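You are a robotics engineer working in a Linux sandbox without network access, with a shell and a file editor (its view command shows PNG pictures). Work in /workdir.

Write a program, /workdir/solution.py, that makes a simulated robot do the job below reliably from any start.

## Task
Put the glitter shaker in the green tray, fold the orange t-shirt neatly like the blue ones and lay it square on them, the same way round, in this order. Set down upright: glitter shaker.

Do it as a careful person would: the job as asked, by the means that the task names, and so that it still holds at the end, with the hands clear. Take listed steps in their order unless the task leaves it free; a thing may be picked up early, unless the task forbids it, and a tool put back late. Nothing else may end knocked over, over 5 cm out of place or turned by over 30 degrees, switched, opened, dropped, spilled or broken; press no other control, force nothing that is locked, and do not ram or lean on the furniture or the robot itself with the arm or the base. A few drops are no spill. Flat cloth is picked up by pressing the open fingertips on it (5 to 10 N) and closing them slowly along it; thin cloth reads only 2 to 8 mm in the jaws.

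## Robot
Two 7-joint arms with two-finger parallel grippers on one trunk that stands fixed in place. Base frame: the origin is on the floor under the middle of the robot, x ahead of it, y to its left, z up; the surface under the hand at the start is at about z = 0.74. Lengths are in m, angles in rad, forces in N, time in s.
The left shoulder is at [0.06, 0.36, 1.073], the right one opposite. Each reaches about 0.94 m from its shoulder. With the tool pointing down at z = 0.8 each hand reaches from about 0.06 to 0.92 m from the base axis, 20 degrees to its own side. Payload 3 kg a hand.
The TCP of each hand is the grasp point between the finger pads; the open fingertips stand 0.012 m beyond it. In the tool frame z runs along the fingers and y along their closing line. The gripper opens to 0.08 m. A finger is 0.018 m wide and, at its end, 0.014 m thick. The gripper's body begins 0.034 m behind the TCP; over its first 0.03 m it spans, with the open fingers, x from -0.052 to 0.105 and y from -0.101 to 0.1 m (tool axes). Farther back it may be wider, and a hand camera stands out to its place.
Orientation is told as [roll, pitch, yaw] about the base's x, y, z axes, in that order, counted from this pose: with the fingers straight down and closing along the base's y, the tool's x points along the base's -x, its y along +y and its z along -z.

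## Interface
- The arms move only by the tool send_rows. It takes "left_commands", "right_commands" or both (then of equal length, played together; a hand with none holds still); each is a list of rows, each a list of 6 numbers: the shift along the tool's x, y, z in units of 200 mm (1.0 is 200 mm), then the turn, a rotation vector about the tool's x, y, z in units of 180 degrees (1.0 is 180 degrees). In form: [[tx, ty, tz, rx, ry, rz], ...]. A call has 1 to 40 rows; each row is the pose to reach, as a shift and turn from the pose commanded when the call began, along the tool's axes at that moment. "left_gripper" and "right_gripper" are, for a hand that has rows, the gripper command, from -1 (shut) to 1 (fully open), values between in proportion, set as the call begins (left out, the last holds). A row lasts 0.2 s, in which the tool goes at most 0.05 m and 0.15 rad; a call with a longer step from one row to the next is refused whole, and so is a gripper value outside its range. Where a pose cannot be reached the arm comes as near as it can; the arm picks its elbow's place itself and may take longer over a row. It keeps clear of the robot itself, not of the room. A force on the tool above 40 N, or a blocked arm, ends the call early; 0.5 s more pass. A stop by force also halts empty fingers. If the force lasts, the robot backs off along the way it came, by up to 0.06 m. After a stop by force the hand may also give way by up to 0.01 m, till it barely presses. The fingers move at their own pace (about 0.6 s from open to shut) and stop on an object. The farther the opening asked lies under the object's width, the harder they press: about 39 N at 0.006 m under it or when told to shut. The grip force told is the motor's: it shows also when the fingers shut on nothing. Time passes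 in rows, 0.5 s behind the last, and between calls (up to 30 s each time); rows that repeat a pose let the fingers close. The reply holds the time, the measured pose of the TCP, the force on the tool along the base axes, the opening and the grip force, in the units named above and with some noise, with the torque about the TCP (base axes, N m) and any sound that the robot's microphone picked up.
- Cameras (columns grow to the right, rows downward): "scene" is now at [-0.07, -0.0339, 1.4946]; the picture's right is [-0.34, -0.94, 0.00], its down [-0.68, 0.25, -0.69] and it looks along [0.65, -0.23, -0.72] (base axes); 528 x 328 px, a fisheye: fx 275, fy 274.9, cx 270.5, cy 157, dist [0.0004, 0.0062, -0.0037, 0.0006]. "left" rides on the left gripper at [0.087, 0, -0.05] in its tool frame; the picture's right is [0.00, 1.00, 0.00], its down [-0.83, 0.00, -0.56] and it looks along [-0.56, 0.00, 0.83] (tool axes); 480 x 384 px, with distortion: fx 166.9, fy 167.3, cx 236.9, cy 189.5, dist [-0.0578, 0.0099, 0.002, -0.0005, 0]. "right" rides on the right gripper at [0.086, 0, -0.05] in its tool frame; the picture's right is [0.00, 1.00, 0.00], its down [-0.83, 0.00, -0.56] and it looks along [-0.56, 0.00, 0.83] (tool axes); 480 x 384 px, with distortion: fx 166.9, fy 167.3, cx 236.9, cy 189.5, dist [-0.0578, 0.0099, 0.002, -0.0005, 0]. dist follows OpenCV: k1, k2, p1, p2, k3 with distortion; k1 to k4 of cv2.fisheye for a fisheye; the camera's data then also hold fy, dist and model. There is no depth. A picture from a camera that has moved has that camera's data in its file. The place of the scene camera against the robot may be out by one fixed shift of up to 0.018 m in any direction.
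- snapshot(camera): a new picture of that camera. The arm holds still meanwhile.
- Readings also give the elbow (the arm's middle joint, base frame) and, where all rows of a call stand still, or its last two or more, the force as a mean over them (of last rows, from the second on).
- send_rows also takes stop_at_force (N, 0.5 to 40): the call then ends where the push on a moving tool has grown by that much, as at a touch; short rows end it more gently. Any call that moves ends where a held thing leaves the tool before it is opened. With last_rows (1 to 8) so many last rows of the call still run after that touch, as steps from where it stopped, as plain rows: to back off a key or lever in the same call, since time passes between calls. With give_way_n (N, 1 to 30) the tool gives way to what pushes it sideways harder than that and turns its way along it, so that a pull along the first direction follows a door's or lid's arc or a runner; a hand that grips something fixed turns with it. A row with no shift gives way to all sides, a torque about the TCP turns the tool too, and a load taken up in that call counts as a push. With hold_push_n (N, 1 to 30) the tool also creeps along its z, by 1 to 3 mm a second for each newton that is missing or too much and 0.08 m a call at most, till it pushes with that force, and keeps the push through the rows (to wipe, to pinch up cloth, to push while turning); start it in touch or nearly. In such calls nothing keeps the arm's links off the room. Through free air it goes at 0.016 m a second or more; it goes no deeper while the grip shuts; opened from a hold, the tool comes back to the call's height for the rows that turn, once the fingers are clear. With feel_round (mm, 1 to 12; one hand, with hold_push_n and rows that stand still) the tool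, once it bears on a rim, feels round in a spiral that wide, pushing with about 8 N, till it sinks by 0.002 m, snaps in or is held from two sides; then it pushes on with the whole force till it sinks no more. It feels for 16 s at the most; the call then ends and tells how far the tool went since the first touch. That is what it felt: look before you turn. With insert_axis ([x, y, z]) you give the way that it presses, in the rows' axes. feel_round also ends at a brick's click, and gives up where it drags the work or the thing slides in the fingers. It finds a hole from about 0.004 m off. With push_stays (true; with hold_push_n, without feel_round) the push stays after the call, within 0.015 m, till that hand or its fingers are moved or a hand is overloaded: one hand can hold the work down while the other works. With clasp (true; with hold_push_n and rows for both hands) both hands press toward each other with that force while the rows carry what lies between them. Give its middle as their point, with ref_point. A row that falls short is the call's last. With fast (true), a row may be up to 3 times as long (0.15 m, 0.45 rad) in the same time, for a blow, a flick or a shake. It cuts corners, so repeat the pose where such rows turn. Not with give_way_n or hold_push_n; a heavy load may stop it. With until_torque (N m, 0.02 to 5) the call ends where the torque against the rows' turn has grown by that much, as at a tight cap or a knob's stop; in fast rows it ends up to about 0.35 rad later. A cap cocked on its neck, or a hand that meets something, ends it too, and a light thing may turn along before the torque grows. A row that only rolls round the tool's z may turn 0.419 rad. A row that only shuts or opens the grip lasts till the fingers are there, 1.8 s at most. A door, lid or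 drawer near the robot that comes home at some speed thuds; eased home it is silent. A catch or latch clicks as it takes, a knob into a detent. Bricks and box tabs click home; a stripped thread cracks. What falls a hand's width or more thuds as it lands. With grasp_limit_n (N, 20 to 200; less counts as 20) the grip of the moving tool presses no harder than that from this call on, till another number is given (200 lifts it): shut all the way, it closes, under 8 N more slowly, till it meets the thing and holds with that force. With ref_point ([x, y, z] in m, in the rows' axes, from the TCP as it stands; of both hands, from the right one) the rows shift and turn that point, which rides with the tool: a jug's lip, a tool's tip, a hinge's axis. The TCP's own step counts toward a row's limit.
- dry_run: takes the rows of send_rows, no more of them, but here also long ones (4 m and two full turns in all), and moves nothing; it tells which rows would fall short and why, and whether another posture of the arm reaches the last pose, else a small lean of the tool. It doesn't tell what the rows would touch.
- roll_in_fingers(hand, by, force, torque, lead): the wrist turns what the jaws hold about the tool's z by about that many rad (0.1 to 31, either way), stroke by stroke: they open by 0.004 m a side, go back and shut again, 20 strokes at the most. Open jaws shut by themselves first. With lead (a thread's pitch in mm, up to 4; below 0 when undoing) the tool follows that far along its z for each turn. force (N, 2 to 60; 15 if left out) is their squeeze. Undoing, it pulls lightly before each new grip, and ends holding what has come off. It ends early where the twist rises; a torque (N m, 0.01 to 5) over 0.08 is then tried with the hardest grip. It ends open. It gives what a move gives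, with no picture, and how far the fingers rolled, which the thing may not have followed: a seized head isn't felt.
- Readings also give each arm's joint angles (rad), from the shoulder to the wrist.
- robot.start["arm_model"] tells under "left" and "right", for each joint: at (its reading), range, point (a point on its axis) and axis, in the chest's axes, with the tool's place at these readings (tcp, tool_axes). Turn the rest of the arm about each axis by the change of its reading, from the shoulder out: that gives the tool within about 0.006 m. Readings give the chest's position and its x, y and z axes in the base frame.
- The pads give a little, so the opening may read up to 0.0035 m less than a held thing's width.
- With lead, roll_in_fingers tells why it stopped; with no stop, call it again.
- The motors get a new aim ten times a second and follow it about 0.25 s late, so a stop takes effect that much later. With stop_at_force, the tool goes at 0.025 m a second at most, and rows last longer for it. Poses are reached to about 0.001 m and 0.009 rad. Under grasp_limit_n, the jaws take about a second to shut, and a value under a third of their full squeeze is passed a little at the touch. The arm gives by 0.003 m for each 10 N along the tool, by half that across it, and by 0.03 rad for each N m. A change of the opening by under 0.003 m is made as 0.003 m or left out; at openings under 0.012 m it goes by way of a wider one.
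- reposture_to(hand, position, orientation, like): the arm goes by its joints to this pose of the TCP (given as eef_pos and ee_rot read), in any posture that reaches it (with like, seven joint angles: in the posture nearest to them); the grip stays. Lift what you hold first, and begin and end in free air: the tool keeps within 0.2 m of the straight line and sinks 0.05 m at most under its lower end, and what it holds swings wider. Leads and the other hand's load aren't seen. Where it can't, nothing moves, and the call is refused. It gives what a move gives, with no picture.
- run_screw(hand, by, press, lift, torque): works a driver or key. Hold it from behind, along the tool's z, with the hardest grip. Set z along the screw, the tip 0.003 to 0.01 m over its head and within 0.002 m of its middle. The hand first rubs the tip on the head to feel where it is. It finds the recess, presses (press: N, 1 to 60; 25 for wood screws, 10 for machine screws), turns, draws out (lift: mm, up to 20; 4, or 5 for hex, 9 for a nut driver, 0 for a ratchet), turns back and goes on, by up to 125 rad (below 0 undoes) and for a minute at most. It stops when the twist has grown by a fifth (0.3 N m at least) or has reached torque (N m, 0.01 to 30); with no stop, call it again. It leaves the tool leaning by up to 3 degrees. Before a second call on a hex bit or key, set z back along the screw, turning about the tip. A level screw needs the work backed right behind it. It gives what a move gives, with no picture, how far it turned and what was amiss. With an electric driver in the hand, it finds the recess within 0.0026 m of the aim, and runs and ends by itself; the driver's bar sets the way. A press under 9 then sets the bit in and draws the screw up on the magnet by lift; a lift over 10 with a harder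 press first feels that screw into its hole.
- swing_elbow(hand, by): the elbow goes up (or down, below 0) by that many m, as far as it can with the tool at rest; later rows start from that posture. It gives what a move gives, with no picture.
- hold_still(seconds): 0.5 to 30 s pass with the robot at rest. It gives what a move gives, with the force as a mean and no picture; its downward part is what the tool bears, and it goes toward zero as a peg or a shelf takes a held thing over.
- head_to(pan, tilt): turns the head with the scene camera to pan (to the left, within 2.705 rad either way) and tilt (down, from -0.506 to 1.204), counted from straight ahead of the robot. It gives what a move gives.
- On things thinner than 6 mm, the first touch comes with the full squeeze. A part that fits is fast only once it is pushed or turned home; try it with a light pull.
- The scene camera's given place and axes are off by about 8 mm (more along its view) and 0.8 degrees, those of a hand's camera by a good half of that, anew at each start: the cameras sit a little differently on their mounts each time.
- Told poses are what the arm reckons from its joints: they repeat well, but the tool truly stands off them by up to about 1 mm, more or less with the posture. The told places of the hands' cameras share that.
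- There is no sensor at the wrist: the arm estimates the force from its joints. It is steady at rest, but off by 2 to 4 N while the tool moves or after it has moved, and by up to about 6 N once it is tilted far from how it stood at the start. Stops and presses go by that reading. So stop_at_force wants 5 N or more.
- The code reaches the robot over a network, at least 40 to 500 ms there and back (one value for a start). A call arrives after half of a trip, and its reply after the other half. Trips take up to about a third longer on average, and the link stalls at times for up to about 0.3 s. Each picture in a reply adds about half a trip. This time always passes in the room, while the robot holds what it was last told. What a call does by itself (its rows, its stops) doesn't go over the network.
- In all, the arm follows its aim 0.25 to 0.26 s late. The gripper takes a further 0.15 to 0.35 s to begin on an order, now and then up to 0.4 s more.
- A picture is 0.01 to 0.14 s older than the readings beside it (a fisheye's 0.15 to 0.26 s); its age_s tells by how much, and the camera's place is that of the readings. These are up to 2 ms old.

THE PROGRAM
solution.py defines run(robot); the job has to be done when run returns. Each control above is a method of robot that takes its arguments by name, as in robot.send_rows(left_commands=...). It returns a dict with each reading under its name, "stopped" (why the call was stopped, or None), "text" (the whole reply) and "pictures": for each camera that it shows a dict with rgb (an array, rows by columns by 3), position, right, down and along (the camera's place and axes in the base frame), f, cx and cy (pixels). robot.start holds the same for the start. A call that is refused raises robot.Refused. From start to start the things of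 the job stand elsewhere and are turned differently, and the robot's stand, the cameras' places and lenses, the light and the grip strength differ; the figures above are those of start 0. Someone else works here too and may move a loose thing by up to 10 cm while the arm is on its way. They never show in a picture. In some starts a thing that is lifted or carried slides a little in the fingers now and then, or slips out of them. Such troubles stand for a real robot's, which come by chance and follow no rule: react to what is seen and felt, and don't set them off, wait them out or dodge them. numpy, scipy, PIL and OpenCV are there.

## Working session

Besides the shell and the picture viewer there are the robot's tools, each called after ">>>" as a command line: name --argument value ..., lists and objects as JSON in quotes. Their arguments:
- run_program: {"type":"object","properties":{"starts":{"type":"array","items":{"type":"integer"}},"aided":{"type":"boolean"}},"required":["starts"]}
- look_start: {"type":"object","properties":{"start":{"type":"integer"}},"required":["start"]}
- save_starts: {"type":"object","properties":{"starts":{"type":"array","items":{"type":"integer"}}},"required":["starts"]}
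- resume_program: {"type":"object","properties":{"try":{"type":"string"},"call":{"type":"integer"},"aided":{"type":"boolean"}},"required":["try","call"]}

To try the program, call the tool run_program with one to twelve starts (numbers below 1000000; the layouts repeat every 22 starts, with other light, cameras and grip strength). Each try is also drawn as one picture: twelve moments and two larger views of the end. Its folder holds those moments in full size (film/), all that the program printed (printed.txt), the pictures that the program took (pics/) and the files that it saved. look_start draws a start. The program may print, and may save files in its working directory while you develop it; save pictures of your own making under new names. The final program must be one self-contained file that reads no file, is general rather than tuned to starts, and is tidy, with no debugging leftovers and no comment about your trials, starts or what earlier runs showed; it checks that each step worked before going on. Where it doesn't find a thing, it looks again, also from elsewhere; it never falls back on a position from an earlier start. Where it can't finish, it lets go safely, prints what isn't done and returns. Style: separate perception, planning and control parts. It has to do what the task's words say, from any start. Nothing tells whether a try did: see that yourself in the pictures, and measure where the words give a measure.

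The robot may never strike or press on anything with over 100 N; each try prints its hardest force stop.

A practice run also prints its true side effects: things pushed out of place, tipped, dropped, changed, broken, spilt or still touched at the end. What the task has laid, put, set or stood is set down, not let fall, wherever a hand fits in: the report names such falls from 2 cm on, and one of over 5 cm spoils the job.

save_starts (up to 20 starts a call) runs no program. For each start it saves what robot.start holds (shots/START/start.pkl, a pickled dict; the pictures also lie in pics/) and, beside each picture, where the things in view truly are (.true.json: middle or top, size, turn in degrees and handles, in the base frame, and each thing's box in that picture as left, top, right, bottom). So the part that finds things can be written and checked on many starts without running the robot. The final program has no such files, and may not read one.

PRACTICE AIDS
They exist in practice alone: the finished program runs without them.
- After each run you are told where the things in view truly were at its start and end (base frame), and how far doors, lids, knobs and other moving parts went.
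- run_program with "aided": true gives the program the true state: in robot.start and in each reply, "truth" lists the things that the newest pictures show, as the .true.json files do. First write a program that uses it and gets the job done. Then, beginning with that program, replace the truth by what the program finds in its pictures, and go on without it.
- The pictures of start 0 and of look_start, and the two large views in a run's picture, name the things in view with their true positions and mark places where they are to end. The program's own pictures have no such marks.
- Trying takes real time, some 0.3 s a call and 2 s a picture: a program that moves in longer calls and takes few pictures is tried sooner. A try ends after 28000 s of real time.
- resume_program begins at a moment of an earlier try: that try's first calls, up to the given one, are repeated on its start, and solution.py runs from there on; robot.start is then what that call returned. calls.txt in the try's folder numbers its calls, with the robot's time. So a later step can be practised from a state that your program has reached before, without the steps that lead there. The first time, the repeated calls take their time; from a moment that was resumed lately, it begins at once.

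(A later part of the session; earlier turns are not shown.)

View /workdir/tmp/b.png

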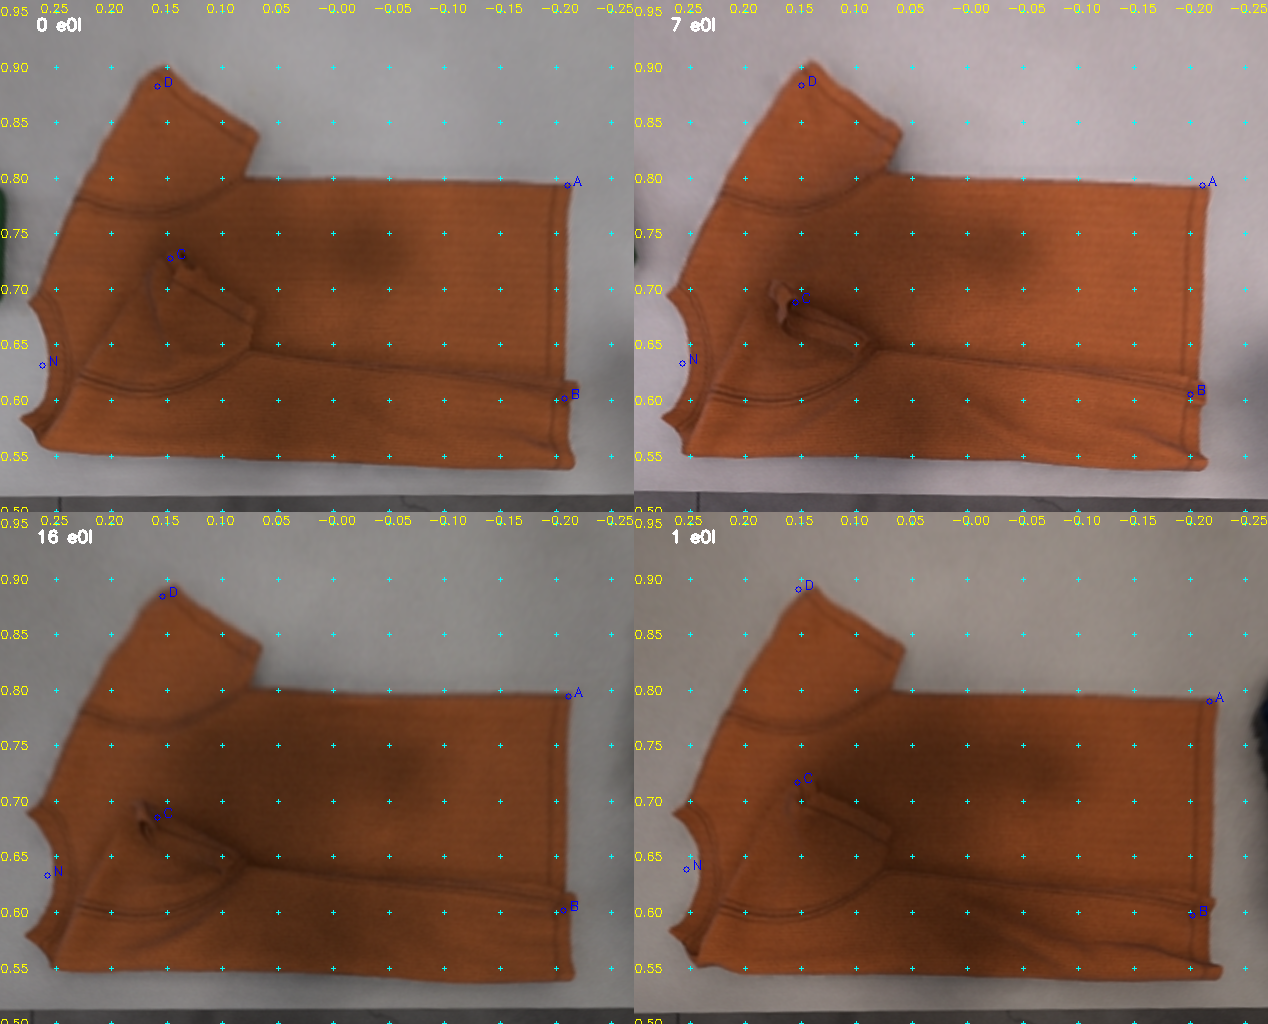

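```bash
cd /workdir; ls; ls src dev; wc -l src/*.py; cat src/a_geom.py
```

```text
dev
pics
runs
shots
solution.py
src
src_044
start0
tmp
dev:
b.sh
base.py
cam.py
dbg.py
ds.py
e1.py
e10.py
e11.py
e12.py
e13.py
e14.py
e15.py
e16.py
e17.py
e18.py
e19.py
e2.py
e20.py
e21.py
e22.py
e23.py
e24.py
e25.py
e26.py
e27.py
e28.py
e29.py
e3.py
e30.py
e4.py
e5.py
e6.py
e7.py
e8.py
e9.py
ed.py
fin.py
hang.py
kin.py
lg.sh
mk.sh
multi.py
ov.py
pick.py
pinch.py
plans.py
rs.sh
sheet.py
show.sh
sum.sh
t1.py
t2.py
t3.py
t4.py
t5.py
t6.py
t7.py
tsh.py
util.py
viz.py
zoomsh.py

src:
a_geom.py
b_see.py
c_plan.py
d_ctrl.py
e_job.py
z_dev.py
  124 src/a_geom.py
  254 src/b_see.py
  333 src/c_plan.py
  150 src/d_ctrl.py
  292 src/e_job.py
   75 src/z_dev.py
 1228 total
"""Put the glitter shaker in the green tray, then fold the orange t-shirt onto the blue ones.

The shirt is shaken out by its sleeves and laid face down across the table, both sides are
folded in, and the strip is lifted by its shoulders and folded in half as it is laid on the pile.
The pile is slid within reach of both hands for that and slid back afterwards.
"""
import cv2
import numpy as np
from scipy.optimize import least_squares
from scipy.spatial.transform import Rotation

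HANDS = ("left", "right")
QUARTER = np.pi / 2
TABLE = 0.74
SHAKER_HEIGHT, SHAKER_RADIUS = 0.052, 0.019
TRAY_FLOOR, TRAY_RIM, TRAY_WIDE = TABLE + 0.004, TABLE + 0.025, 0.11
PILE_TOP, PILE_LONG, PILE_WIDE = TABLE + 0.041, 0.232, 0.21
SHIRT_LONG, NECK_OUT, WAIST_OUT, SLEEVE_OUT = 0.467, 0.055, 0.167, 0.26
STRIP_WIDE = 0.205


class Trouble(Exception):
    """A step did not work."""


# ---------------------------------------------------------------- geometry

def at(point, z):
    return np.array([point[0], point[1], z], float)


def way(angle):
    return np.array([np.cos(angle), np.sin(angle)])


def bearing(vector):
    return float(np.arctan2(vector[1], vector[0]))


def length(vector):
    return float(np.linalg.norm(vector))


def wrap(angle):
    return (angle + np.pi) % (2 * np.pi) - np.pi


class Frame:
    """A place and a heading on the table: u runs along the heading, v to its left."""

    def __init__(self, origin, angle):
        self.origin, self.angle = np.array(origin[:2], float), float(angle)
        self.axes = np.array([way(angle), way(angle + QUARTER)])

    def point(self, u, v=0.0):
        return self.origin + u * self.axes[0] + v * self.axes[1]

    def world(self, points):
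        return self.origin + np.asarray(points, float) @ self.axes

    def local(self, points):
        return (np.asarray(points, float) - self.origin) @ self.axes.T

    def moved(self, u=0.0, v=0.0, turn=0.0):
        return Frame(self.point(u, v), self.angle + turn)


def resample(polygon, spacing=0.002):
    closed = np.vstack([polygon, polygon[:1]])
    run = np.r_[0, np.cumsum(np.linalg.norm(np.diff(closed, axis=0), axis=1))]
    marks = np.arange(0, run[-1], spacing)
    return np.stack([np.interp(marks, run, closed[:, k]) for k in (0, 1)], 1)


def box(frame, long, wide):
    return resample(frame.world(np.array([[1, 1], [-1, 1], [-1, -1], [1, -1]]) * [long / 2, wide / 2]), 0.01)


def area(polygon):
    return cv2.contourArea(polygon.astype(np.float32))


def middle(polygon):
    m = cv2.moments((polygon * 1000).astype(np.float32))
    return np.array([m["m10"], m["m01"]]) / m["m00"] / 1000


def main_axis(polygon, near):
    """The direction in which a shape is longest, the way round that lies closer to near."""
    m = cv2.moments((polygon * 1000).astype(np.float32))
    angle = 0.5 * np.arctan2(2 * m["mu11"], m["mu20"] - m["mu02"])
    return near + wrap(2 * (angle - near)) / 2


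def gap(point, polygon):
    """Distance from a point to a shape, below zero inside it."""
    return -cv2.pointPolygonTest(polygon.astype(np.float32), (float(point[0]), float(point[1])), True)


def tip(polygon, angle, depth=0.003):
    """The point of a shape that lies farthest in a direction."""
    out = polygon @ way(angle)
    return polygon[out > out.max() - depth].mean(0)


def fit_line(x, y, tolerance):
    """Slope and offset of the line that most of the points follow."""
    fit = least_squares(lambda p: p[0] * x + p[1] - y, [0.0, np.median(y)], loss="cauchy", f_scale=tolerance)
    return fit.x


# Tool axes with the fingers straight down and closing along the base's y.
DOWN = np.diag([-1.0, 1.0, -1.0])


def attitude(yaw, lean=(0.0, 0.0)):
    """Fingers down, turned by yaw, then leant so that their tips point along the level vector lean."""
    turn = Rotation.from_rotvec([lean[1], -lean[0], 0.0]) * Rotation.from_rotvec([0.0, 0.0, yaw])
    return turn.as_matrix() @ DOWN


def tool_axes(reading, hand):
    return Rotation.from_euler("xyz", reading[hand + "_ee_rot"]).as_matrix() @ DOWN
```

```bash
cd /workdir; cat src/b_see.py
```

```text
# ---------------------------------------------------------------- perception

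# The middle between the open finger pads, in the axes of a hand camera that sits true on its mount.
PADS_MIDDLE = np.array([0.0, 0.0422, 0.0937])
PADS_APART = 0.092


class View:
    """One picture of a hand camera, with shapes read off it as outlines on a level plane."""

    def __init__(self, picture, shift=(0.0, 0.0, 0.0)):
        self.rgb = picture["rgb"]
        self.axes = np.array([picture[k] for k in ("right", "down", "along")], float)
        self.shift = np.array(shift, float)
        self.eye = np.array(picture["position"], float) + self.shift @ self.axes
        self.lens = np.array([[picture["f"], 0, picture["cx"]], [0, picture["fy"], picture["cy"]], [0, 0, 1.0]])
        self.dist = np.array(picture["dist"], float)
        rows, columns = self.rgb.shape[:2]
        self.pixels = np.stack(np.meshgrid(np.arange(columns), np.arange(rows)), -1).astype(float)
        self.pad_row = int(self.image_of([PADS_MIDDLE - self.shift])[0, 1]) - 25
        self.colour = self.balanced()

    def image_of(self, seen):
        points = np.asarray(seen, float).reshape(-1, 1, 3)
        return cv2.projectPoints(points, np.zeros(3), np.zeros(3), self.lens, self.dist)[0].reshape(-1, 2)

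    def project(self, points):
        return self.image_of((np.asarray(points, float) - self.eye) @ self.axes.T)

    def sights(self, pixels):
        flat = cv2.undistortPoints(np.asarray(pixels, float).reshape(-1, 1, 2), self.lens, self.dist).reshape(-1, 2)
        return np.c_[flat, np.ones(len(flat))]

    def on_plane(self, pixels, z):
        rays = self.sights(pixels) @ self.axes
        return self.eye[:2] + rays[:, :2] * ((z - self.eye[2]) / np.minimum(rays[:, 2], -1e-3))[:, None]

    def balanced(self):
        """The picture in units of the table top's colour, which is the brightest wide grey in it."""
        image = cv2.GaussianBlur(self.rgb.astype(np.float32), (0, 0), 0.7)
        sample = image[:self.pad_row:3, ::3].reshape(-1, 3)
        grey = sample[np.ptp(sample, axis=1) < 0.3 * sample.max(1)]
        if len(grey) < 50:
            return image / image.mean()
        light = grey.sum(1)
        return image / np.median(grey[light >= np.percentile(light, 70)], axis=0)

    def score(self, name):
        """Above zero where a pixel has the named colour."""
        r, g, b = np.moveaxis(self.colour, -1, 0)
        total = r + g + b + 0.1
        if name == "orange":
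            return np.minimum((r - b) / total - 0.16, (r - g) / total - 0.10)
        if name == "blue":
            return np.minimum((b - r) / total - 0.11, (b - g) / total - 0.04)
        return np.minimum((g - r) / total - 0.17, (g - b) / total - 0.10)

    def shapes(self, name, z, least):
        """Outlines of the patches of a colour, largest first, each with whether it is seen whole."""
        score = cv2.resize(self.score(name)[:self.pad_row], None, fx=2, fy=2, interpolation=cv2.INTER_LINEAR)
        mask = cv2.morphologyEx((score > 0).astype(np.uint8), cv2.MORPH_OPEN, np.ones((5, 5), np.uint8))
        found = []
        for contour in cv2.findContours(mask, cv2.RETR_EXTERNAL, cv2.CHAIN_APPROX_NONE)[0]:
            contour = contour.reshape(-1, 2)
            outline = self.on_plane(contour / 2.0 - 0.25, z)
            if len(contour) > 12 and np.abs(outline).max() < 2.5 and area(outline) > least:
                whole = contour.min() > 1 and (contour.max(0) < np.array(mask.shape[::-1]) - 2).all()
                found.append((resample(outline), bool(whole)))
        return sorted(found, key=lambda shape: -area(shape[0]))

    def sample(self, points):
        pixels = self.project(points.reshape(-1, 3)).reshape(*points.shape[:-1], 2).astype(np.float32)
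        values = cv2.remap(self.colour, pixels[..., 0], pixels[..., 1], cv2.INTER_LINEAR)
        seen = (pixels > 0).all(-1) & (pixels[..., 0] < self.rgb.shape[1] - 1) & (pixels[..., 1] < self.pad_row)
        return values, seen


def camera_shift(picture):
    """How far a hand camera sits off its told place, from where it shows the open finger pads."""
    view = View(picture)
    light = cv2.GaussianBlur(view.rgb.max(2).astype(np.float32), (0, 0), 0.8)
    across = np.array([PADS_APART / 2, 0.0, 0.0])
    pads = []
    for u, v in view.image_of([PADS_MIDDLE - across, PADS_MIDDLE + across]).round().astype(int):
        patch = light[v - 40:v + 41, u - 36:u + 37]
        black = np.percentile(patch, 5)
        mask = (patch < black + max(10.0, 0.28 * (np.median(patch) - black))).astype(np.uint8)
        mask = cv2.morphologyEx(mask, cv2.MORPH_CLOSE, np.ones((3, 3), np.uint8))
        mask = cv2.morphologyEx(mask, cv2.MORPH_OPEN, cv2.getStructuringElement(cv2.MORPH_ELLIPSE, (7, 7)))
        count, _, stats, centres = cv2.connectedComponentsWithStats(mask)
        if count < 2:
            return None
        k = 1 + np.argmax(stats[1:, cv2.CC_STAT_AREA])
        if not 600 < stats[k, cv2.CC_STAT_AREA] < 1450 or stats[k, cv2.CC_STAT_HEIGHT] > 50:
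            return None
        pads.append(centres[k] + [u - 36, v - 40])
    first, second = view.sights(pads)
    return PADS_MIDDLE - (first + second) / 2 * PADS_APART / (second[0] - first[0])


def table_edge(views):
    """The table's near edge as x = slope * y + offset: where the dark floor ends."""
    found = []
    xs = np.arange(0.40, 0.72, 0.002)
    for view in views:
        ys = view.eye[1] + np.arange(-0.25, 0.25, 0.01)
        grid = np.stack([*np.meshgrid(xs, ys), np.full((len(ys), len(xs)), TABLE)], -1)
        values, seen = view.sample(grid)
        light = values.min(-1)
        for y, row, known in zip(ys, light, seen):
            rise = np.where(known[8:] & known[:-8], np.log((row[8:] + 0.05) / (row[:-8] + 0.05)), 0.0)
            strong = np.flatnonzero(rise > 0.45)
            if len(strong):
                span = slice(strong[0], strong[0] + 14)
                found.append((y, xs[span][np.argmax(np.diff(row[span]))] + 0.001))
    if len(found) < 20:
        return None
    y, x = np.array(found).T
    return fit_line(y, x, 0.002)


def find_tray(view):
    for outline, whole in view.shapes("green", TRAY_RIM - 0.005, 0.006):
        centre, size, angle = cv2.minAreaRect(outline.astype(np.float32))
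        if whole and 0.09 < min(size) and max(size) < 0.15:
            return Frame(centre, np.radians(angle))
    return None


def goldness(colours):
    """From 0 to 1: how golden colours are; neither orange nor green counts."""
    r, g, b = np.moveaxis(colours, -1, 0)
    return np.clip(np.minimum(r - b, g - b - 0.7 * (r - g)) / (r + g + b + 0.1) / 0.12, 0.0, 1.0)


def shaker_likeness(view, feet, floor):
    """For each place, how much the picture is like a shaker standing there: gold side, plain lid, no gold around."""
    def ring(radius, angles, heights):
        return [(radius * np.cos(angle), radius * np.sin(angle), z) for angle in angles for z in heights]

    front, body = np.linspace(-1.2, 1.2, 7), np.linspace(0.003, 0.034, 5)
    parts = [ring(SHAKER_RADIUS, front, body), ring(SHAKER_RADIUS + 0.005, (-QUARTER, QUARTER), body),
             ring(SHAKER_RADIUS + 0.005, front, [0.0]), ring(SHAKER_RADIUS, front, [0.045]),
             ring(0.6 * SHAKER_RADIUS, np.arange(6), [SHAKER_HEIGHT])]
    facing = view.eye[:2] - feet
    facing = np.c_[facing / np.linalg.norm(facing, axis=1, keepdims=True), np.zeros(len(feet))]
    axes = np.stack([facing, np.cross([0.0, 0.0, 1.0], facing), np.broadcast_to([0.0, 0.0, 1.0], facing.shape)], 1)
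    values, seen = view.sample(np.c_[feet, np.full(len(feet), floor)][:, None] + np.vstack(parts) @ axes)
    cuts = np.cumsum([len(part) for part in parts])
    side, beside, before, rim, _ = (part.mean(1) for part in np.split(goldness(values), cuts[:-1], axis=1))
    lid = values[:, cuts[-2]:]
    tint = (np.ptp(lid, axis=-1) / (lid.sum(-1) + 0.1)).mean(1)
    return np.where(seen[:, :cuts[0]].all(1), side - (beside + before + rim) / 2 - 4 * np.maximum(tint - 0.05, 0.0), -1.0)


def find_shaker(view, edge, floor=TABLE):
    """The foot of the standing shaker."""
    pixels = np.argwhere(goldness(view.colour[:view.pad_row]) > 0.25)[:, ::-1]
    if len(pixels) < 4:
        return None
    spokes = view.on_plane(pixels, floor + 0.018) - view.eye[:2]
    feet = view.eye[:2] + spokes * (1 + SHAKER_RADIUS / np.linalg.norm(spokes, axis=1, keepdims=True))
    feet = np.unique((feet / 0.005).round(), axis=0) * 0.005
    feet = feet[(edge + 0.01 < feet[:, 0]) & (feet[:, 0] < edge + 0.5) & (-0.75 < feet[:, 1]) & (feet[:, 1] < 0.58)]
    shirts = [outline for name in ("blue", "orange") for outline, _ in view.shapes(name, TABLE + 0.02, 0.003)]
    feet = np.array([foot for foot in feet
                     if length(foot - view.eye[:2]) < 0.5 and all(gap(foot, shirt) > -0.01 for shirt in shirts)])
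    if not len(feet):
        return None
    steps = np.arange(-0.012, 0.0121, 0.001)
    feet = feet[np.argmax(shaker_likeness(view, feet, floor))] + np.stack(np.meshgrid(steps, steps), -1).reshape(-1, 2)
    likeness = shaker_likeness(view, feet, floor)
    return feet[likeness > 0.85 * likeness.max()].mean(0) if likeness.max() > 0.16 else None


def find_pile(view):
    """The top shirt of the pile, headed toward its collar, which lies away from the robot."""
    for outline, whole in view.shapes("blue", PILE_TOP - 0.006, 0.03):
        if whole:
            frame, long, _ = square_up(outline)
            return Frame(frame.point((PILE_LONG - long) / 2), frame.angle)
    return None


def square_up(outline, near=0.0):
    """The frame, length and width of the rectangle that the sides of a folded shirt follow."""
    angle = np.radians(cv2.minAreaRect(outline.astype(np.float32))[2])
    frame = Frame(middle(outline), near + wrap(4 * (angle - near)) / 4)
    for _ in range(3):
        points = frame.local(outline)
        half = np.abs(points).max(0)
        offsets, turns = np.zeros((2, 2)), []
        for k in (0, 1):
            for j, side in enumerate((-1, 1)):
                edge = points[(side * points[:, k] > 0.5 * half[k]) & (np.abs(points[:, 1 - k]) < 0.7 * half[1 - k])]
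                slope, offsets[k, j] = fit_line(edge[:, 1 - k], edge[:, k], 0.003)
                if (k, side) != (0, 1):
                    turns.append(slope if k else -slope)
        frame = Frame(frame.world(offsets.mean(1)), frame.angle + np.mean(turns))
    return (frame, *np.ptp(offsets, axis=1))


def find_shirt(view, z=TABLE + 0.006):
    shapes = view.shapes("orange", z, 0.012)
    return shapes[0] if shapes else (None, False)



def long_side(points, side, first, last):
    """Slope and offset of one straight side of a shape that is given in a frame running along it."""
    edge = points[(side * points[:, 1] > 0.03) & (first < points[:, 0]) & (points[:, 0] < last)]
    if len(edge) < 10:
        raise Trouble("the shirt does not lie as it should")
    return fit_line(edge[:, 0], edge[:, 1], 0.003)


def short_end(points):
    """Where a shape that is given in a frame running along it begins."""
    end = points[(np.abs(points[:, 1]) < 0.065) & (points[:, 0] < 0.15)]
    if len(end) < 10:
        raise Trouble("the shirt does not lie as it should")
    return np.median(end[:, 0])


def fit_half_folded(outline, frame):
    """The middle line of the shirt with its near side folded in, from the hem: by its far side and its collar."""
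    for _ in range(2):
        points = frame.local(outline)
        side = long_side(points, -1, 0.1, 0.24) @ [0.17, 1.0]
        waist = np.array([0.17, side + WAIST_OUT])
        neck = tip(points[points[:, 1] < waist[1]], -0.3) + [0.0, NECK_OUT]
        frame = Frame(frame.world(neck), frame.angle + bearing(neck - waist)).moved(-SHIRT_LONG)
    return frame


def fit_strip(outline, frame):
    """The frame and width of the shirt with both sides folded in: from the collar toward the hem."""
    for _ in range(3):
        points = frame.local(outline)
        left, right = (long_side(points, side, 0.05, 0.25) for side in (1, -1))
        slope, offset = (left + right) / 2
        frame = frame.moved(short_end(points), offset, np.arctan(slope))
    return frame, (left - right) @ [0.08, 1.0]


def fit_waist(outline, frame):
    """The frame moved sideways onto the middle of the strip that runs through it, and the strip's width there."""
    for _ in range(2):
        points = frame.local(outline)
        left, right = (long_side(points, side, -0.04, 0.09) for side in (1, -1))
        slope, offset = (left + right) / 2
        frame = frame.moved(0.0, offset, np.clip(np.arctan(slope) / 2, -0.04, 0.04))
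    return frame, left[1] - right[1]
```

```bash
cd /workdir; cat src/c_plan.py
```

```text
# ---------------------------------------------------------------- planning

SHOULDER = {"left": np.array([0.06, 0.36, 1.073]), "right": np.array([0.06, -0.36, 1.073])}
WRIST_REACH, WRIST_BACK, WRIST_OFFSET = 0.705, 0.207, 0.088
UPRIGHT_REACH = 0.79
OPEN = 0.08
SHAKER_GRIP = 0.026
CLEAR = TABLE + 0.13

# Places on the flat shirt: u from the hem toward the neck, v toward the side that is folded first.
SLEEVE_SPAN = 0.47
SIDE_HOLD = {"left": np.array([0.355, 0.256]), "right": np.array([0.012, 0.158])}
SIDE_YAW = {"left": 0.6, "right": QUARTER}
LAY_SLANT = (0.75, 0.18, 0.2)
SLOW = 0.007
CREASE = {"left": STRIP_WIDE / 2, "right": 0.09}
NEAR_LOSS, FAR_LOSS = {"left": 0.018, "right": 0.024}, {"left": 0.025, "right": 0.04}
STRIP_HEADING, TURN_PRESS = -0.70, 0.26
PAIR_APART, SHOULDER_PINCH, WAIST_PINCH = 0.16, 0.022, 0.185
WAIST = [0.2, 0.16, 0.055, 0.0]
PILE_DRAG, LAY_FROM = 0.016, 0.11


class Pose:
    """A place of the TCP with a yaw and a lean; without a lean, the least that reaches is taken."""

    def __init__(self, place, yaw, lean=None):
        self.place, self.yaw = np.array(place, float), float(yaw)
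        self.lean = None if lean is None else np.array(lean, float)

    def shifted(self, level=(0.0, 0.0), up=0.0):
        return Pose(self.place + at(level, up), self.yaw, self.lean)


def reach(hand, point):
    return length(np.asarray(point)[:2] - SHOULDER[hand][:2])


def lean_for(hand, place, toward=None, given=(0.0, 0.0)):
    """The least lean, on top of a given one and toward a bearing or else away from the shoulder, to get to a place."""
    toward = way(bearing(place - SHOULDER[hand]) if toward is None else toward)
    leans = given + np.outer(np.arange(0.0, 1.2, 0.005), toward)
    angles = np.linalg.norm(leans, axis=1)
    axes = np.c_[leans * np.sinc(angles / np.pi)[:, None], -np.cos(angles)]
    wrists = place - WRIST_BACK * axes - SHOULDER[hand]
    along = (wrists * axes).sum(1)
    stretch = np.hypot(along, np.linalg.norm(wrists - along[:, None] * axes, axis=1) - WRIST_OFFSET)
    return leans[np.argmax(stretch <= max(WRIST_REACH, stretch.min()))]


def touching(hand, point, yaw, opening, lean=None, floor=TABLE):
    """The pose in which both open fingertips press on cloth; a lean keeps them level with each other."""
    if lean is None:
        place = at(point, floor + 0.014)
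        outward = yaw if np.cos(yaw - bearing(place - SHOULDER[hand])) > 0 else yaw + np.pi
        lean = lean_for(hand, place, outward)
    up = attitude(yaw, lean)[2]
    below = 0.009 * abs(up[0]) + (opening / 2 + 0.014) * abs(up[1]) - 0.012 * up[2]
    return Pose(at(point, floor + 0.001 + below), yaw, lean)


def lean_over(point, yaw, shaker):
    """The lean that lifts the camera side of a hand on the table above the shaker, if that stands under it."""
    out, beside = Frame(point, yaw + np.pi).local(shaker)
    if not 0.0 < out < 0.14 or abs(beside) > 0.135:
        return None
    return -way(yaw) * min(np.arctan2(0.018, out - SHAKER_RADIUS), 0.45)


def look_pose(hand, point, height, yaw=0.0, ahead=0.0):
    """The pose that has the hand's camera over a point, or short of it by ahead."""
    return Pose(at(point + (0.087 - ahead) * way(yaw), height), yaw)


def clearance(points, obstacles):
    return min([gap(point, shape) for point in points for shape in obstacles] + [1.0])


def shaker_grasp(hand, foot, obstacles, tilt):
    """The grasp from above whose open fingers keep farthest from the other things."""
    outward = bearing(at(foot, 0.0) - SHOULDER[hand])
    inward = -1.0 if hand == "left" else 1.0
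    tilt = max(tilt, length(lean_for(hand, at(foot, TABLE + SHAKER_GRIP))))
    yaws = outward + np.arange(-0.5, 0.51, 0.25) if tilt else inward * np.arange(-0.5, 2.1, 0.25)

    def merit(yaw):
        fingers = [foot + side * 0.047 * way(yaw + QUARTER) for side in (-1, 1)]
        return min(clearance(fingers, obstacles), 0.03) - 0.003 * abs(yaw)

    yaw = max(yaws, key=merit)
    return Pose(at(foot, TABLE + SHAKER_GRIP), yaw, tilt * way(yaw))


def handover_spot(edge, obstacles, start):
    """A free place on the table that both hands reach upright."""
    spots = [np.array([x, y]) for x in np.arange(edge + 0.04, 0.8, 0.01) for y in np.arange(-0.3, 0.3, 0.01)]
    spots = [spot for spot in spots if max(reach(hand, spot) for hand in HANDS) < UPRIGHT_REACH]
    return max(spots, key=lambda spot: min(clearance([spot], obstacles), spot[0] - edge, 0.07)
               - 0.02 * length(spot - start))


def sleeve_pinch(hand, outline, angle):
    """The pinch on the sleeve that ends the heap on this hand's side; angle runs from right to left."""
    if hand == "right":
        point = Frame(tip(outline, angle + np.pi, 0.008), angle).point(0.019, 0.002)
        return touching(hand, point, angle, 0.052, lean_for(hand, at(point, TABLE + 0.014), angle + np.pi))
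    return touching(hand, Frame(tip(outline, angle), angle).point(-0.005, 0.005), angle - np.pi, 0.04)


def room_lacking(pinch, tray):
    """How far the heap has to be drawn away from the tray for the left hand's fingers to fit in."""
    rim = box(tray, TRAY_WIDE, TRAY_WIDE)
    for away in np.arange(0.0, 0.08, 0.005):
        place = Frame(pinch.place, pinch.yaw).moved(away)
        if clearance([place.point(0.0, v) for v in (-0.034, 0.0, 0.034)], [rim]) > 0.018:
            break
    return away


def abreast(x, y, z, apart, **more):
    """Both hands side by side, cameras outward."""
    return dict(left=Pose([x, y + apart / 2, z], -QUARTER), right=Pose([x, y - apart / 2, z], QUARTER), **more)


def shake_out(y, edge):
    """From the heap up until the shirt hangs by its sleeves, then onto the table over its edge, hem last."""
    return [abreast(0.68, y, TABLE + 0.43, SLEEVE_SPAN),
            abreast(edge - 0.04, y, TABLE + 0.43, SLEEVE_SPAN, step=0.035, hold=2),
            abreast(edge - 0.04, y, TABLE + 0.35, SLEEVE_SPAN, step=0.03),
            abreast(edge + 0.08, y, TABLE + 0.33, SLEEVE_SPAN),
            abreast(0.86, y, TABLE + 0.15 + (edge - 0.56), SLEEVE_SPAN)]


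def hem_pinch(outline):
    """The pinch on the left corner of a hem that lies toward the robot."""
    corner = tip(outline, 0.75 * np.pi)
    hem = outline[(outline[:, 1] < corner[1] - 0.03) & (outline[:, 1] > corner[1] - 0.2)
                  & (outline[:, 0] < corner[0] + 0.05)]
    angle = -np.arctan(fit_line(hem[:, 1], hem[:, 0], 0.003)[0]) if len(hem) > 20 else 0.0
    return touching("right", Frame(corner, angle).point(0.013, -0.013), angle, 0.04)


def folding_place(edge, tray):
    """Where the flat shirt is to lie: collar toward the tray, the far sleeve within the left hand's reach."""
    neck = min(box(tray, TRAY_WIDE, TRAY_WIDE)[:, 1].min() - 0.025, 0.26)
    sleeve_y = neck - SHIRT_LONG + 0.34
    sleeve_x = SHOULDER["left"][0] + np.sqrt(0.855**2 - (SHOULDER["left"][1] - sleeve_y)**2) + 0.035
    return Frame([min(edge + 0.02 + STRIP_WIDE / 2, sleeve_x - SLEEVE_OUT), neck - SHIRT_LONG], QUARTER)


def side_held(shirt, slant, landed, slack=0.0, **more):
    """Hands on one sleeve and hem corner, with the shirt lying flat up to a slanted line and hanging from there."""
    rise = np.array([-np.sin(slant), np.cos(slant)])
    poses = {}
    for hand, held in SIDE_HOLD.items():
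        height = (held - [SHIRT_LONG / 2, landed]) @ rise
        poses[hand] = Pose(at(shirt.world(held - rise * height), TABLE + 0.005 + height + slack), SIDE_YAW[hand])
    return dict(poses, **more)


def fold_over(shirt, held, yaws, loss):
    """Arcs that take held places of the shirt over its creases; loss is the cloth that bend and pinch use up."""
    stages = []
    for angle in (0.7, 1.3, 1.9, 2.4, 2.9):
        stage = {}
        for hand, (u, v) in held.items():
            radius = v - np.sign(v) * (CREASE[hand] + loss[hand] / 2)
            height = max(0.005 + 0.7 * abs(radius) * np.sin(angle), 0.028)
            stage[hand] = Pose(at(shirt.point(u, v - radius + radius * np.cos(angle)), TABLE + height), yaws[hand])
        stages.append(stage)
    return stages


def side_hang(y, slant, z, **more):
    """The shirt hanging by one sleeve and hem corner, with its hem end raised by slant."""
    span = SIDE_HOLD["left"] - SIDE_HOLD["right"]
    apart, lower = length(span) * way(bearing(span) - slant)
    return dict(left=Pose([0.72, y, TABLE + z], SIDE_YAW["left"]),
                right=Pose([0.72, y - apart, TABLE + z - lower], SIDE_YAW["right"]), **more)


def lay_sideways(shirt):
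    """From the first lay up into a hang that lets the collar fall open, then down across the table and over a crease."""
    steep, collar, hem = LAY_SLANT
    y = shirt.point(SIDE_HOLD["left"][0] + 0.04)[1]
    rise = [dict(left=Pose([0.82, y, TABLE + 0.24], -1.3), right=Pose([0.57, y - 0.17, TABLE + 0.21], 0.5)),
            dict(left=Pose([0.76, y, TABLE + 0.41], -0.6), right=Pose([0.62, y - 0.29, TABLE + 0.38], 1.1)),
            side_hang(y, steep, 0.50, hold=6)]
    level = [side_hang(y, (steep + collar) / 2, 0.53, step=SLOW), side_hang(y, collar, 0.545, step=SLOW)]
    flat = {hand: Pose(at(shirt.world(held), TABLE + 0.03), SIDE_YAW[hand]) for hand, held in SIDE_HOLD.items()}
    lay = [side_held(shirt, collar, -0.27, 0.03, step=0.02, hold=2), side_held(shirt, collar, -0.23, 0.015),
           side_held(shirt, collar, -0.19), side_held(shirt, hem, -0.16, step=0.012, hold=2), side_held(shirt, hem, -0.115),
           side_held(shirt, 0.28, -0.04), side_held(shirt, 0.12, 0.05), side_held(shirt, 0.0, 0.105), dict(flat, step=0.03)]
    taut = dict(SIDE_HOLD, left=SIDE_HOLD["left"] + [0.012, 0.0])
    return rise, level, lay, fold_over(shirt, taut, SIDE_YAW, NEAR_LOSS)


def far_side_holds(shirt, outline):
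    """Where the far sleeve and the far side by the hem are pinched, on the shirt and as poses."""
    points = shirt.local(outline)
    sleeve = tip(points, -QUARTER) + [-0.012, 0.035]
    while reach("left", shirt.world(sleeve)) > 0.845 and sleeve[1] < -0.18:
        sleeve += [0.001, 0.003]
    corner = tip(points[points[:, 0] < 0.15], -QUARTER - 0.5)
    held = {"left": sleeve, "right": corner + [0.025, 0.012]}
    yaws = {"left": bearing(at(shirt.world(held["left"]), 0.0) - SHOULDER["left"]), "right": shirt.angle}
    return held, {hand: touching(hand, shirt.world(held[hand]), yaws[hand], 0.036) for hand in HANDS}


def pair(frame, u, z, splay=0.2, apart=PAIR_APART):
    """Both hands side by side across a frame, cameras outward and wrists apart."""
    poses = {}
    for hand, side in zip(HANDS, (1, -1)):
        place = at(frame.point(u, side * apart / 2), z)
        poses[hand] = Pose(place, frame.angle - side * QUARTER, lean_for(hand, place, given=-side * splay * frame.axes[1]))
    return poses


def turning_presses(strip, shaker):
    """Fingertips on the collar end and on the middle of the strip, to slide it round."""
    neck = strip.point(0.045)
    return {"left": touching("left", neck, strip.angle, 0.05, lean_over(neck, strip.angle, shaker)),
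            "right": touching("right", strip.point(TURN_PRESS), strip.angle + QUARTER, 0.06)}


def strip_stop(strip, edge, shaker):
    """Where the strip is slid to: hem away from the pile, and room for both hands at its shoulders."""
    stop = Frame([edge + 0.078, strip.origin[1]], STRIP_HEADING)
    for _ in range(40):
        along, out = stop.local(shaker) - [SHOULDER_PINCH, PAIR_APART / 2]
        if reach("right", stop.point(TURN_PRESS)) < 0.845 and max(-along, out) > 0.13:
            break
        stop = Frame(stop.origin - [0.0, 0.005], stop.angle)
    return stop


def between(start, goal, share):
    return Frame(start.origin + share * (goal.origin - start.origin), start.angle + share * (goal.angle - start.angle))


def turning_place(edge, tray, shaker):
    """Where the strip is laid face up, hem over the table's edge: the frame of the hands as they let go."""
    y = min(0.09, box(tray, TRAY_WIDE, TRAY_WIDE)[:, 1].min() - STRIP_WIDE / 2 - 0.025)
    if shaker[0] < 0.72:
        y = min(y, shaker[1] - 0.22)
    across = y - PAIR_APART / 2 - SHOULDER["right"][1]
    return Frame([SHOULDER["right"][0] + np.sqrt(0.855**2 - across**2), y], 0.0)


def turn_over(strip, place, edge):
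    """From the shoulder pinch up into a hang, down before the table's edge, and out along the table."""
    on_table = place.origin[0] - edge
    rise = [pair(strip, SHOULDER_PINCH + u, TABLE + z) for u, z in ((0.0, 0.08), (0.06, 0.24), (0.13, 0.40))]
    rise += [pair(Frame(strip.point(0.10), strip.angle / 2), 0.0, TABLE + 0.49),
             dict(pair(place, -on_table - 0.04, TABLE + 0.49), step=0.03, hold=3)]
    way_out = ((-on_table - 0.04, on_table + 0.01), (0.03 - on_table, on_table - 0.015), (-0.03, 0.055), (0.0, 0.04))
    return rise, [pair(place, u, TABLE + z) for u, z in way_out]


def pushed(pile, travel, turn):
    """Where the pile gets to when it is pushed sideways along an arc, to its left if travel is above zero."""
    chord = Frame(pile.origin, pile.angle + turn / 2)
    return Frame(chord.point(0.0, travel * np.sinc(turn / (2 * np.pi))), pile.angle + turn)


def pushing_point(pile, travel, offset, off=0.0):
    return pile.point(offset, -np.sign(travel) * (PILE_WIDE / 2 + 0.012 + off))


def push_offset(pile, travel, turn):
    """Where along its side the pile is pushed, and by how much the fingers then lack the lever for the turn."""
    wanted = PILE_DRAG * turn / travel
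    stations = [pushed(pile, share * travel, share * turn) for share in (0.0, 0.33, 0.67, 1.0)]
    farthest = max(reach("right", pushing_point(station, travel, 0.0)) for station in stations)
    offset = np.clip(min(wanted, UPRIGHT_REACH + 0.015 - farthest), -0.05, 0.05)
    return offset, max(abs(wanted - offset) - 0.035, 0.0)


def best_push(pile, travels, cost):
    pushes = [(travel, turn) for travel in travels for turn in np.arange(-1.2, 1.21, 0.03)]
    pushes = sorted(pushes, key=lambda push: cost(pushed(pile, *push), *push))
    return min(pushes[:400], key=lambda push: cost(pushed(pile, *push), *push) + 2 * push_offset(pile, *push)[1])


def laying_reach(pile):
    return reach("left", pile.point(LAY_FROM, PAIR_APART / 2))


def fetching_push(pile, waist, edge):
    """The push that brings the pile under both hands, clear of the strip and of the hand that will lift that."""
    camera = waist.point(0.0, -PAIR_APART / 2 - 0.105)

    def cost(stop, travel, turn):
        corners = stop.world(np.array([[1, 1], [-1, 1], [-1, -1], [1, -1]]) * [PILE_LONG / 2, PILE_WIDE / 2])
        faults = [laying_reach(stop) - 0.845, 2 * (corners[:, 1].max() - waist.origin[1] + STRIP_WIDE / 2 + 0.03),
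                  2 * (0.03 - gap(camera, corners)), (edge - 0.03 - corners[:, 0].min()) / 2, (stop.angle - 0.65) / 4]
        return np.maximum(faults, 0.0).sum() + 0.05 * travel + 0.02 * abs(turn)
    return best_push(pile, np.arange(0.02, 0.42, 0.008), cost)


def returning_push(pile, home):
    def cost(stop, travel, turn):
        return length(stop.origin - home.origin) + 0.06 * abs(stop.angle - home.angle)
    return best_push(pile, -np.arange(0.012, 0.42, 0.005), cost)


def push_path(pile, travel, turn):
    """Poses of the open right hand at the pile's side: above, down beside it, along the push, and off again.

    On the way back the hand leans away from the pile, to stay clear of the shirt on top.
    The fingertips keep low, where they do not ride up the rounded side.
    """
    offset = push_offset(pile, travel, turn)[0]
    tilt, low = (0.0, 0.005) if travel > 0 else (0.45, 0.001)

    def hand(share, off=0.0, up=0.0):
        now = pushed(pile, share * travel, share * turn)
        point = pushing_point(now, travel, offset, off)
        lean = lean_for("right", at(point, TABLE + 0.02), given=-tilt * now.axes[1])
        return {"right": touching("right", point, now.angle + QUARTER, OPEN, lean, TABLE + low + up)}
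    return ([hand(0.0, 0.03, 0.12), hand(0.0, 0.03, 0.06)], hand(0.0, 0.03),
            [hand(share) for share in np.linspace(0, 1, 9)])


def lay_folded(waist, pile):
    """From the pinch at the waist up until both halves hang, then onto the pile: far end first, fold last."""
    splay, apart, _, extra = WAIST
    def over(u, z, share=1.0, **more):
        return dict(pair(pile, u, PILE_TOP + z, splay + share * extra, apart), **more)
    rise = [pair(waist, 0.0, TABLE + 0.10, splay + extra / 2, apart), pair(waist, 0.04, TABLE + 0.24, splay + extra, apart), dict(pair(waist, 0.04, PILE_TOP + 0.27, splay + extra, apart), hold=2),
            over(LAY_FROM, 0.27, hold=3)]
    return rise, [over(LAY_FROM, 0.235, hold=2), over(0.08, 0.21), over(0.0, 0.13, 0.7), over(-0.07, 0.05, 0.0), over(-0.097, 0.022, 0.0)]
```

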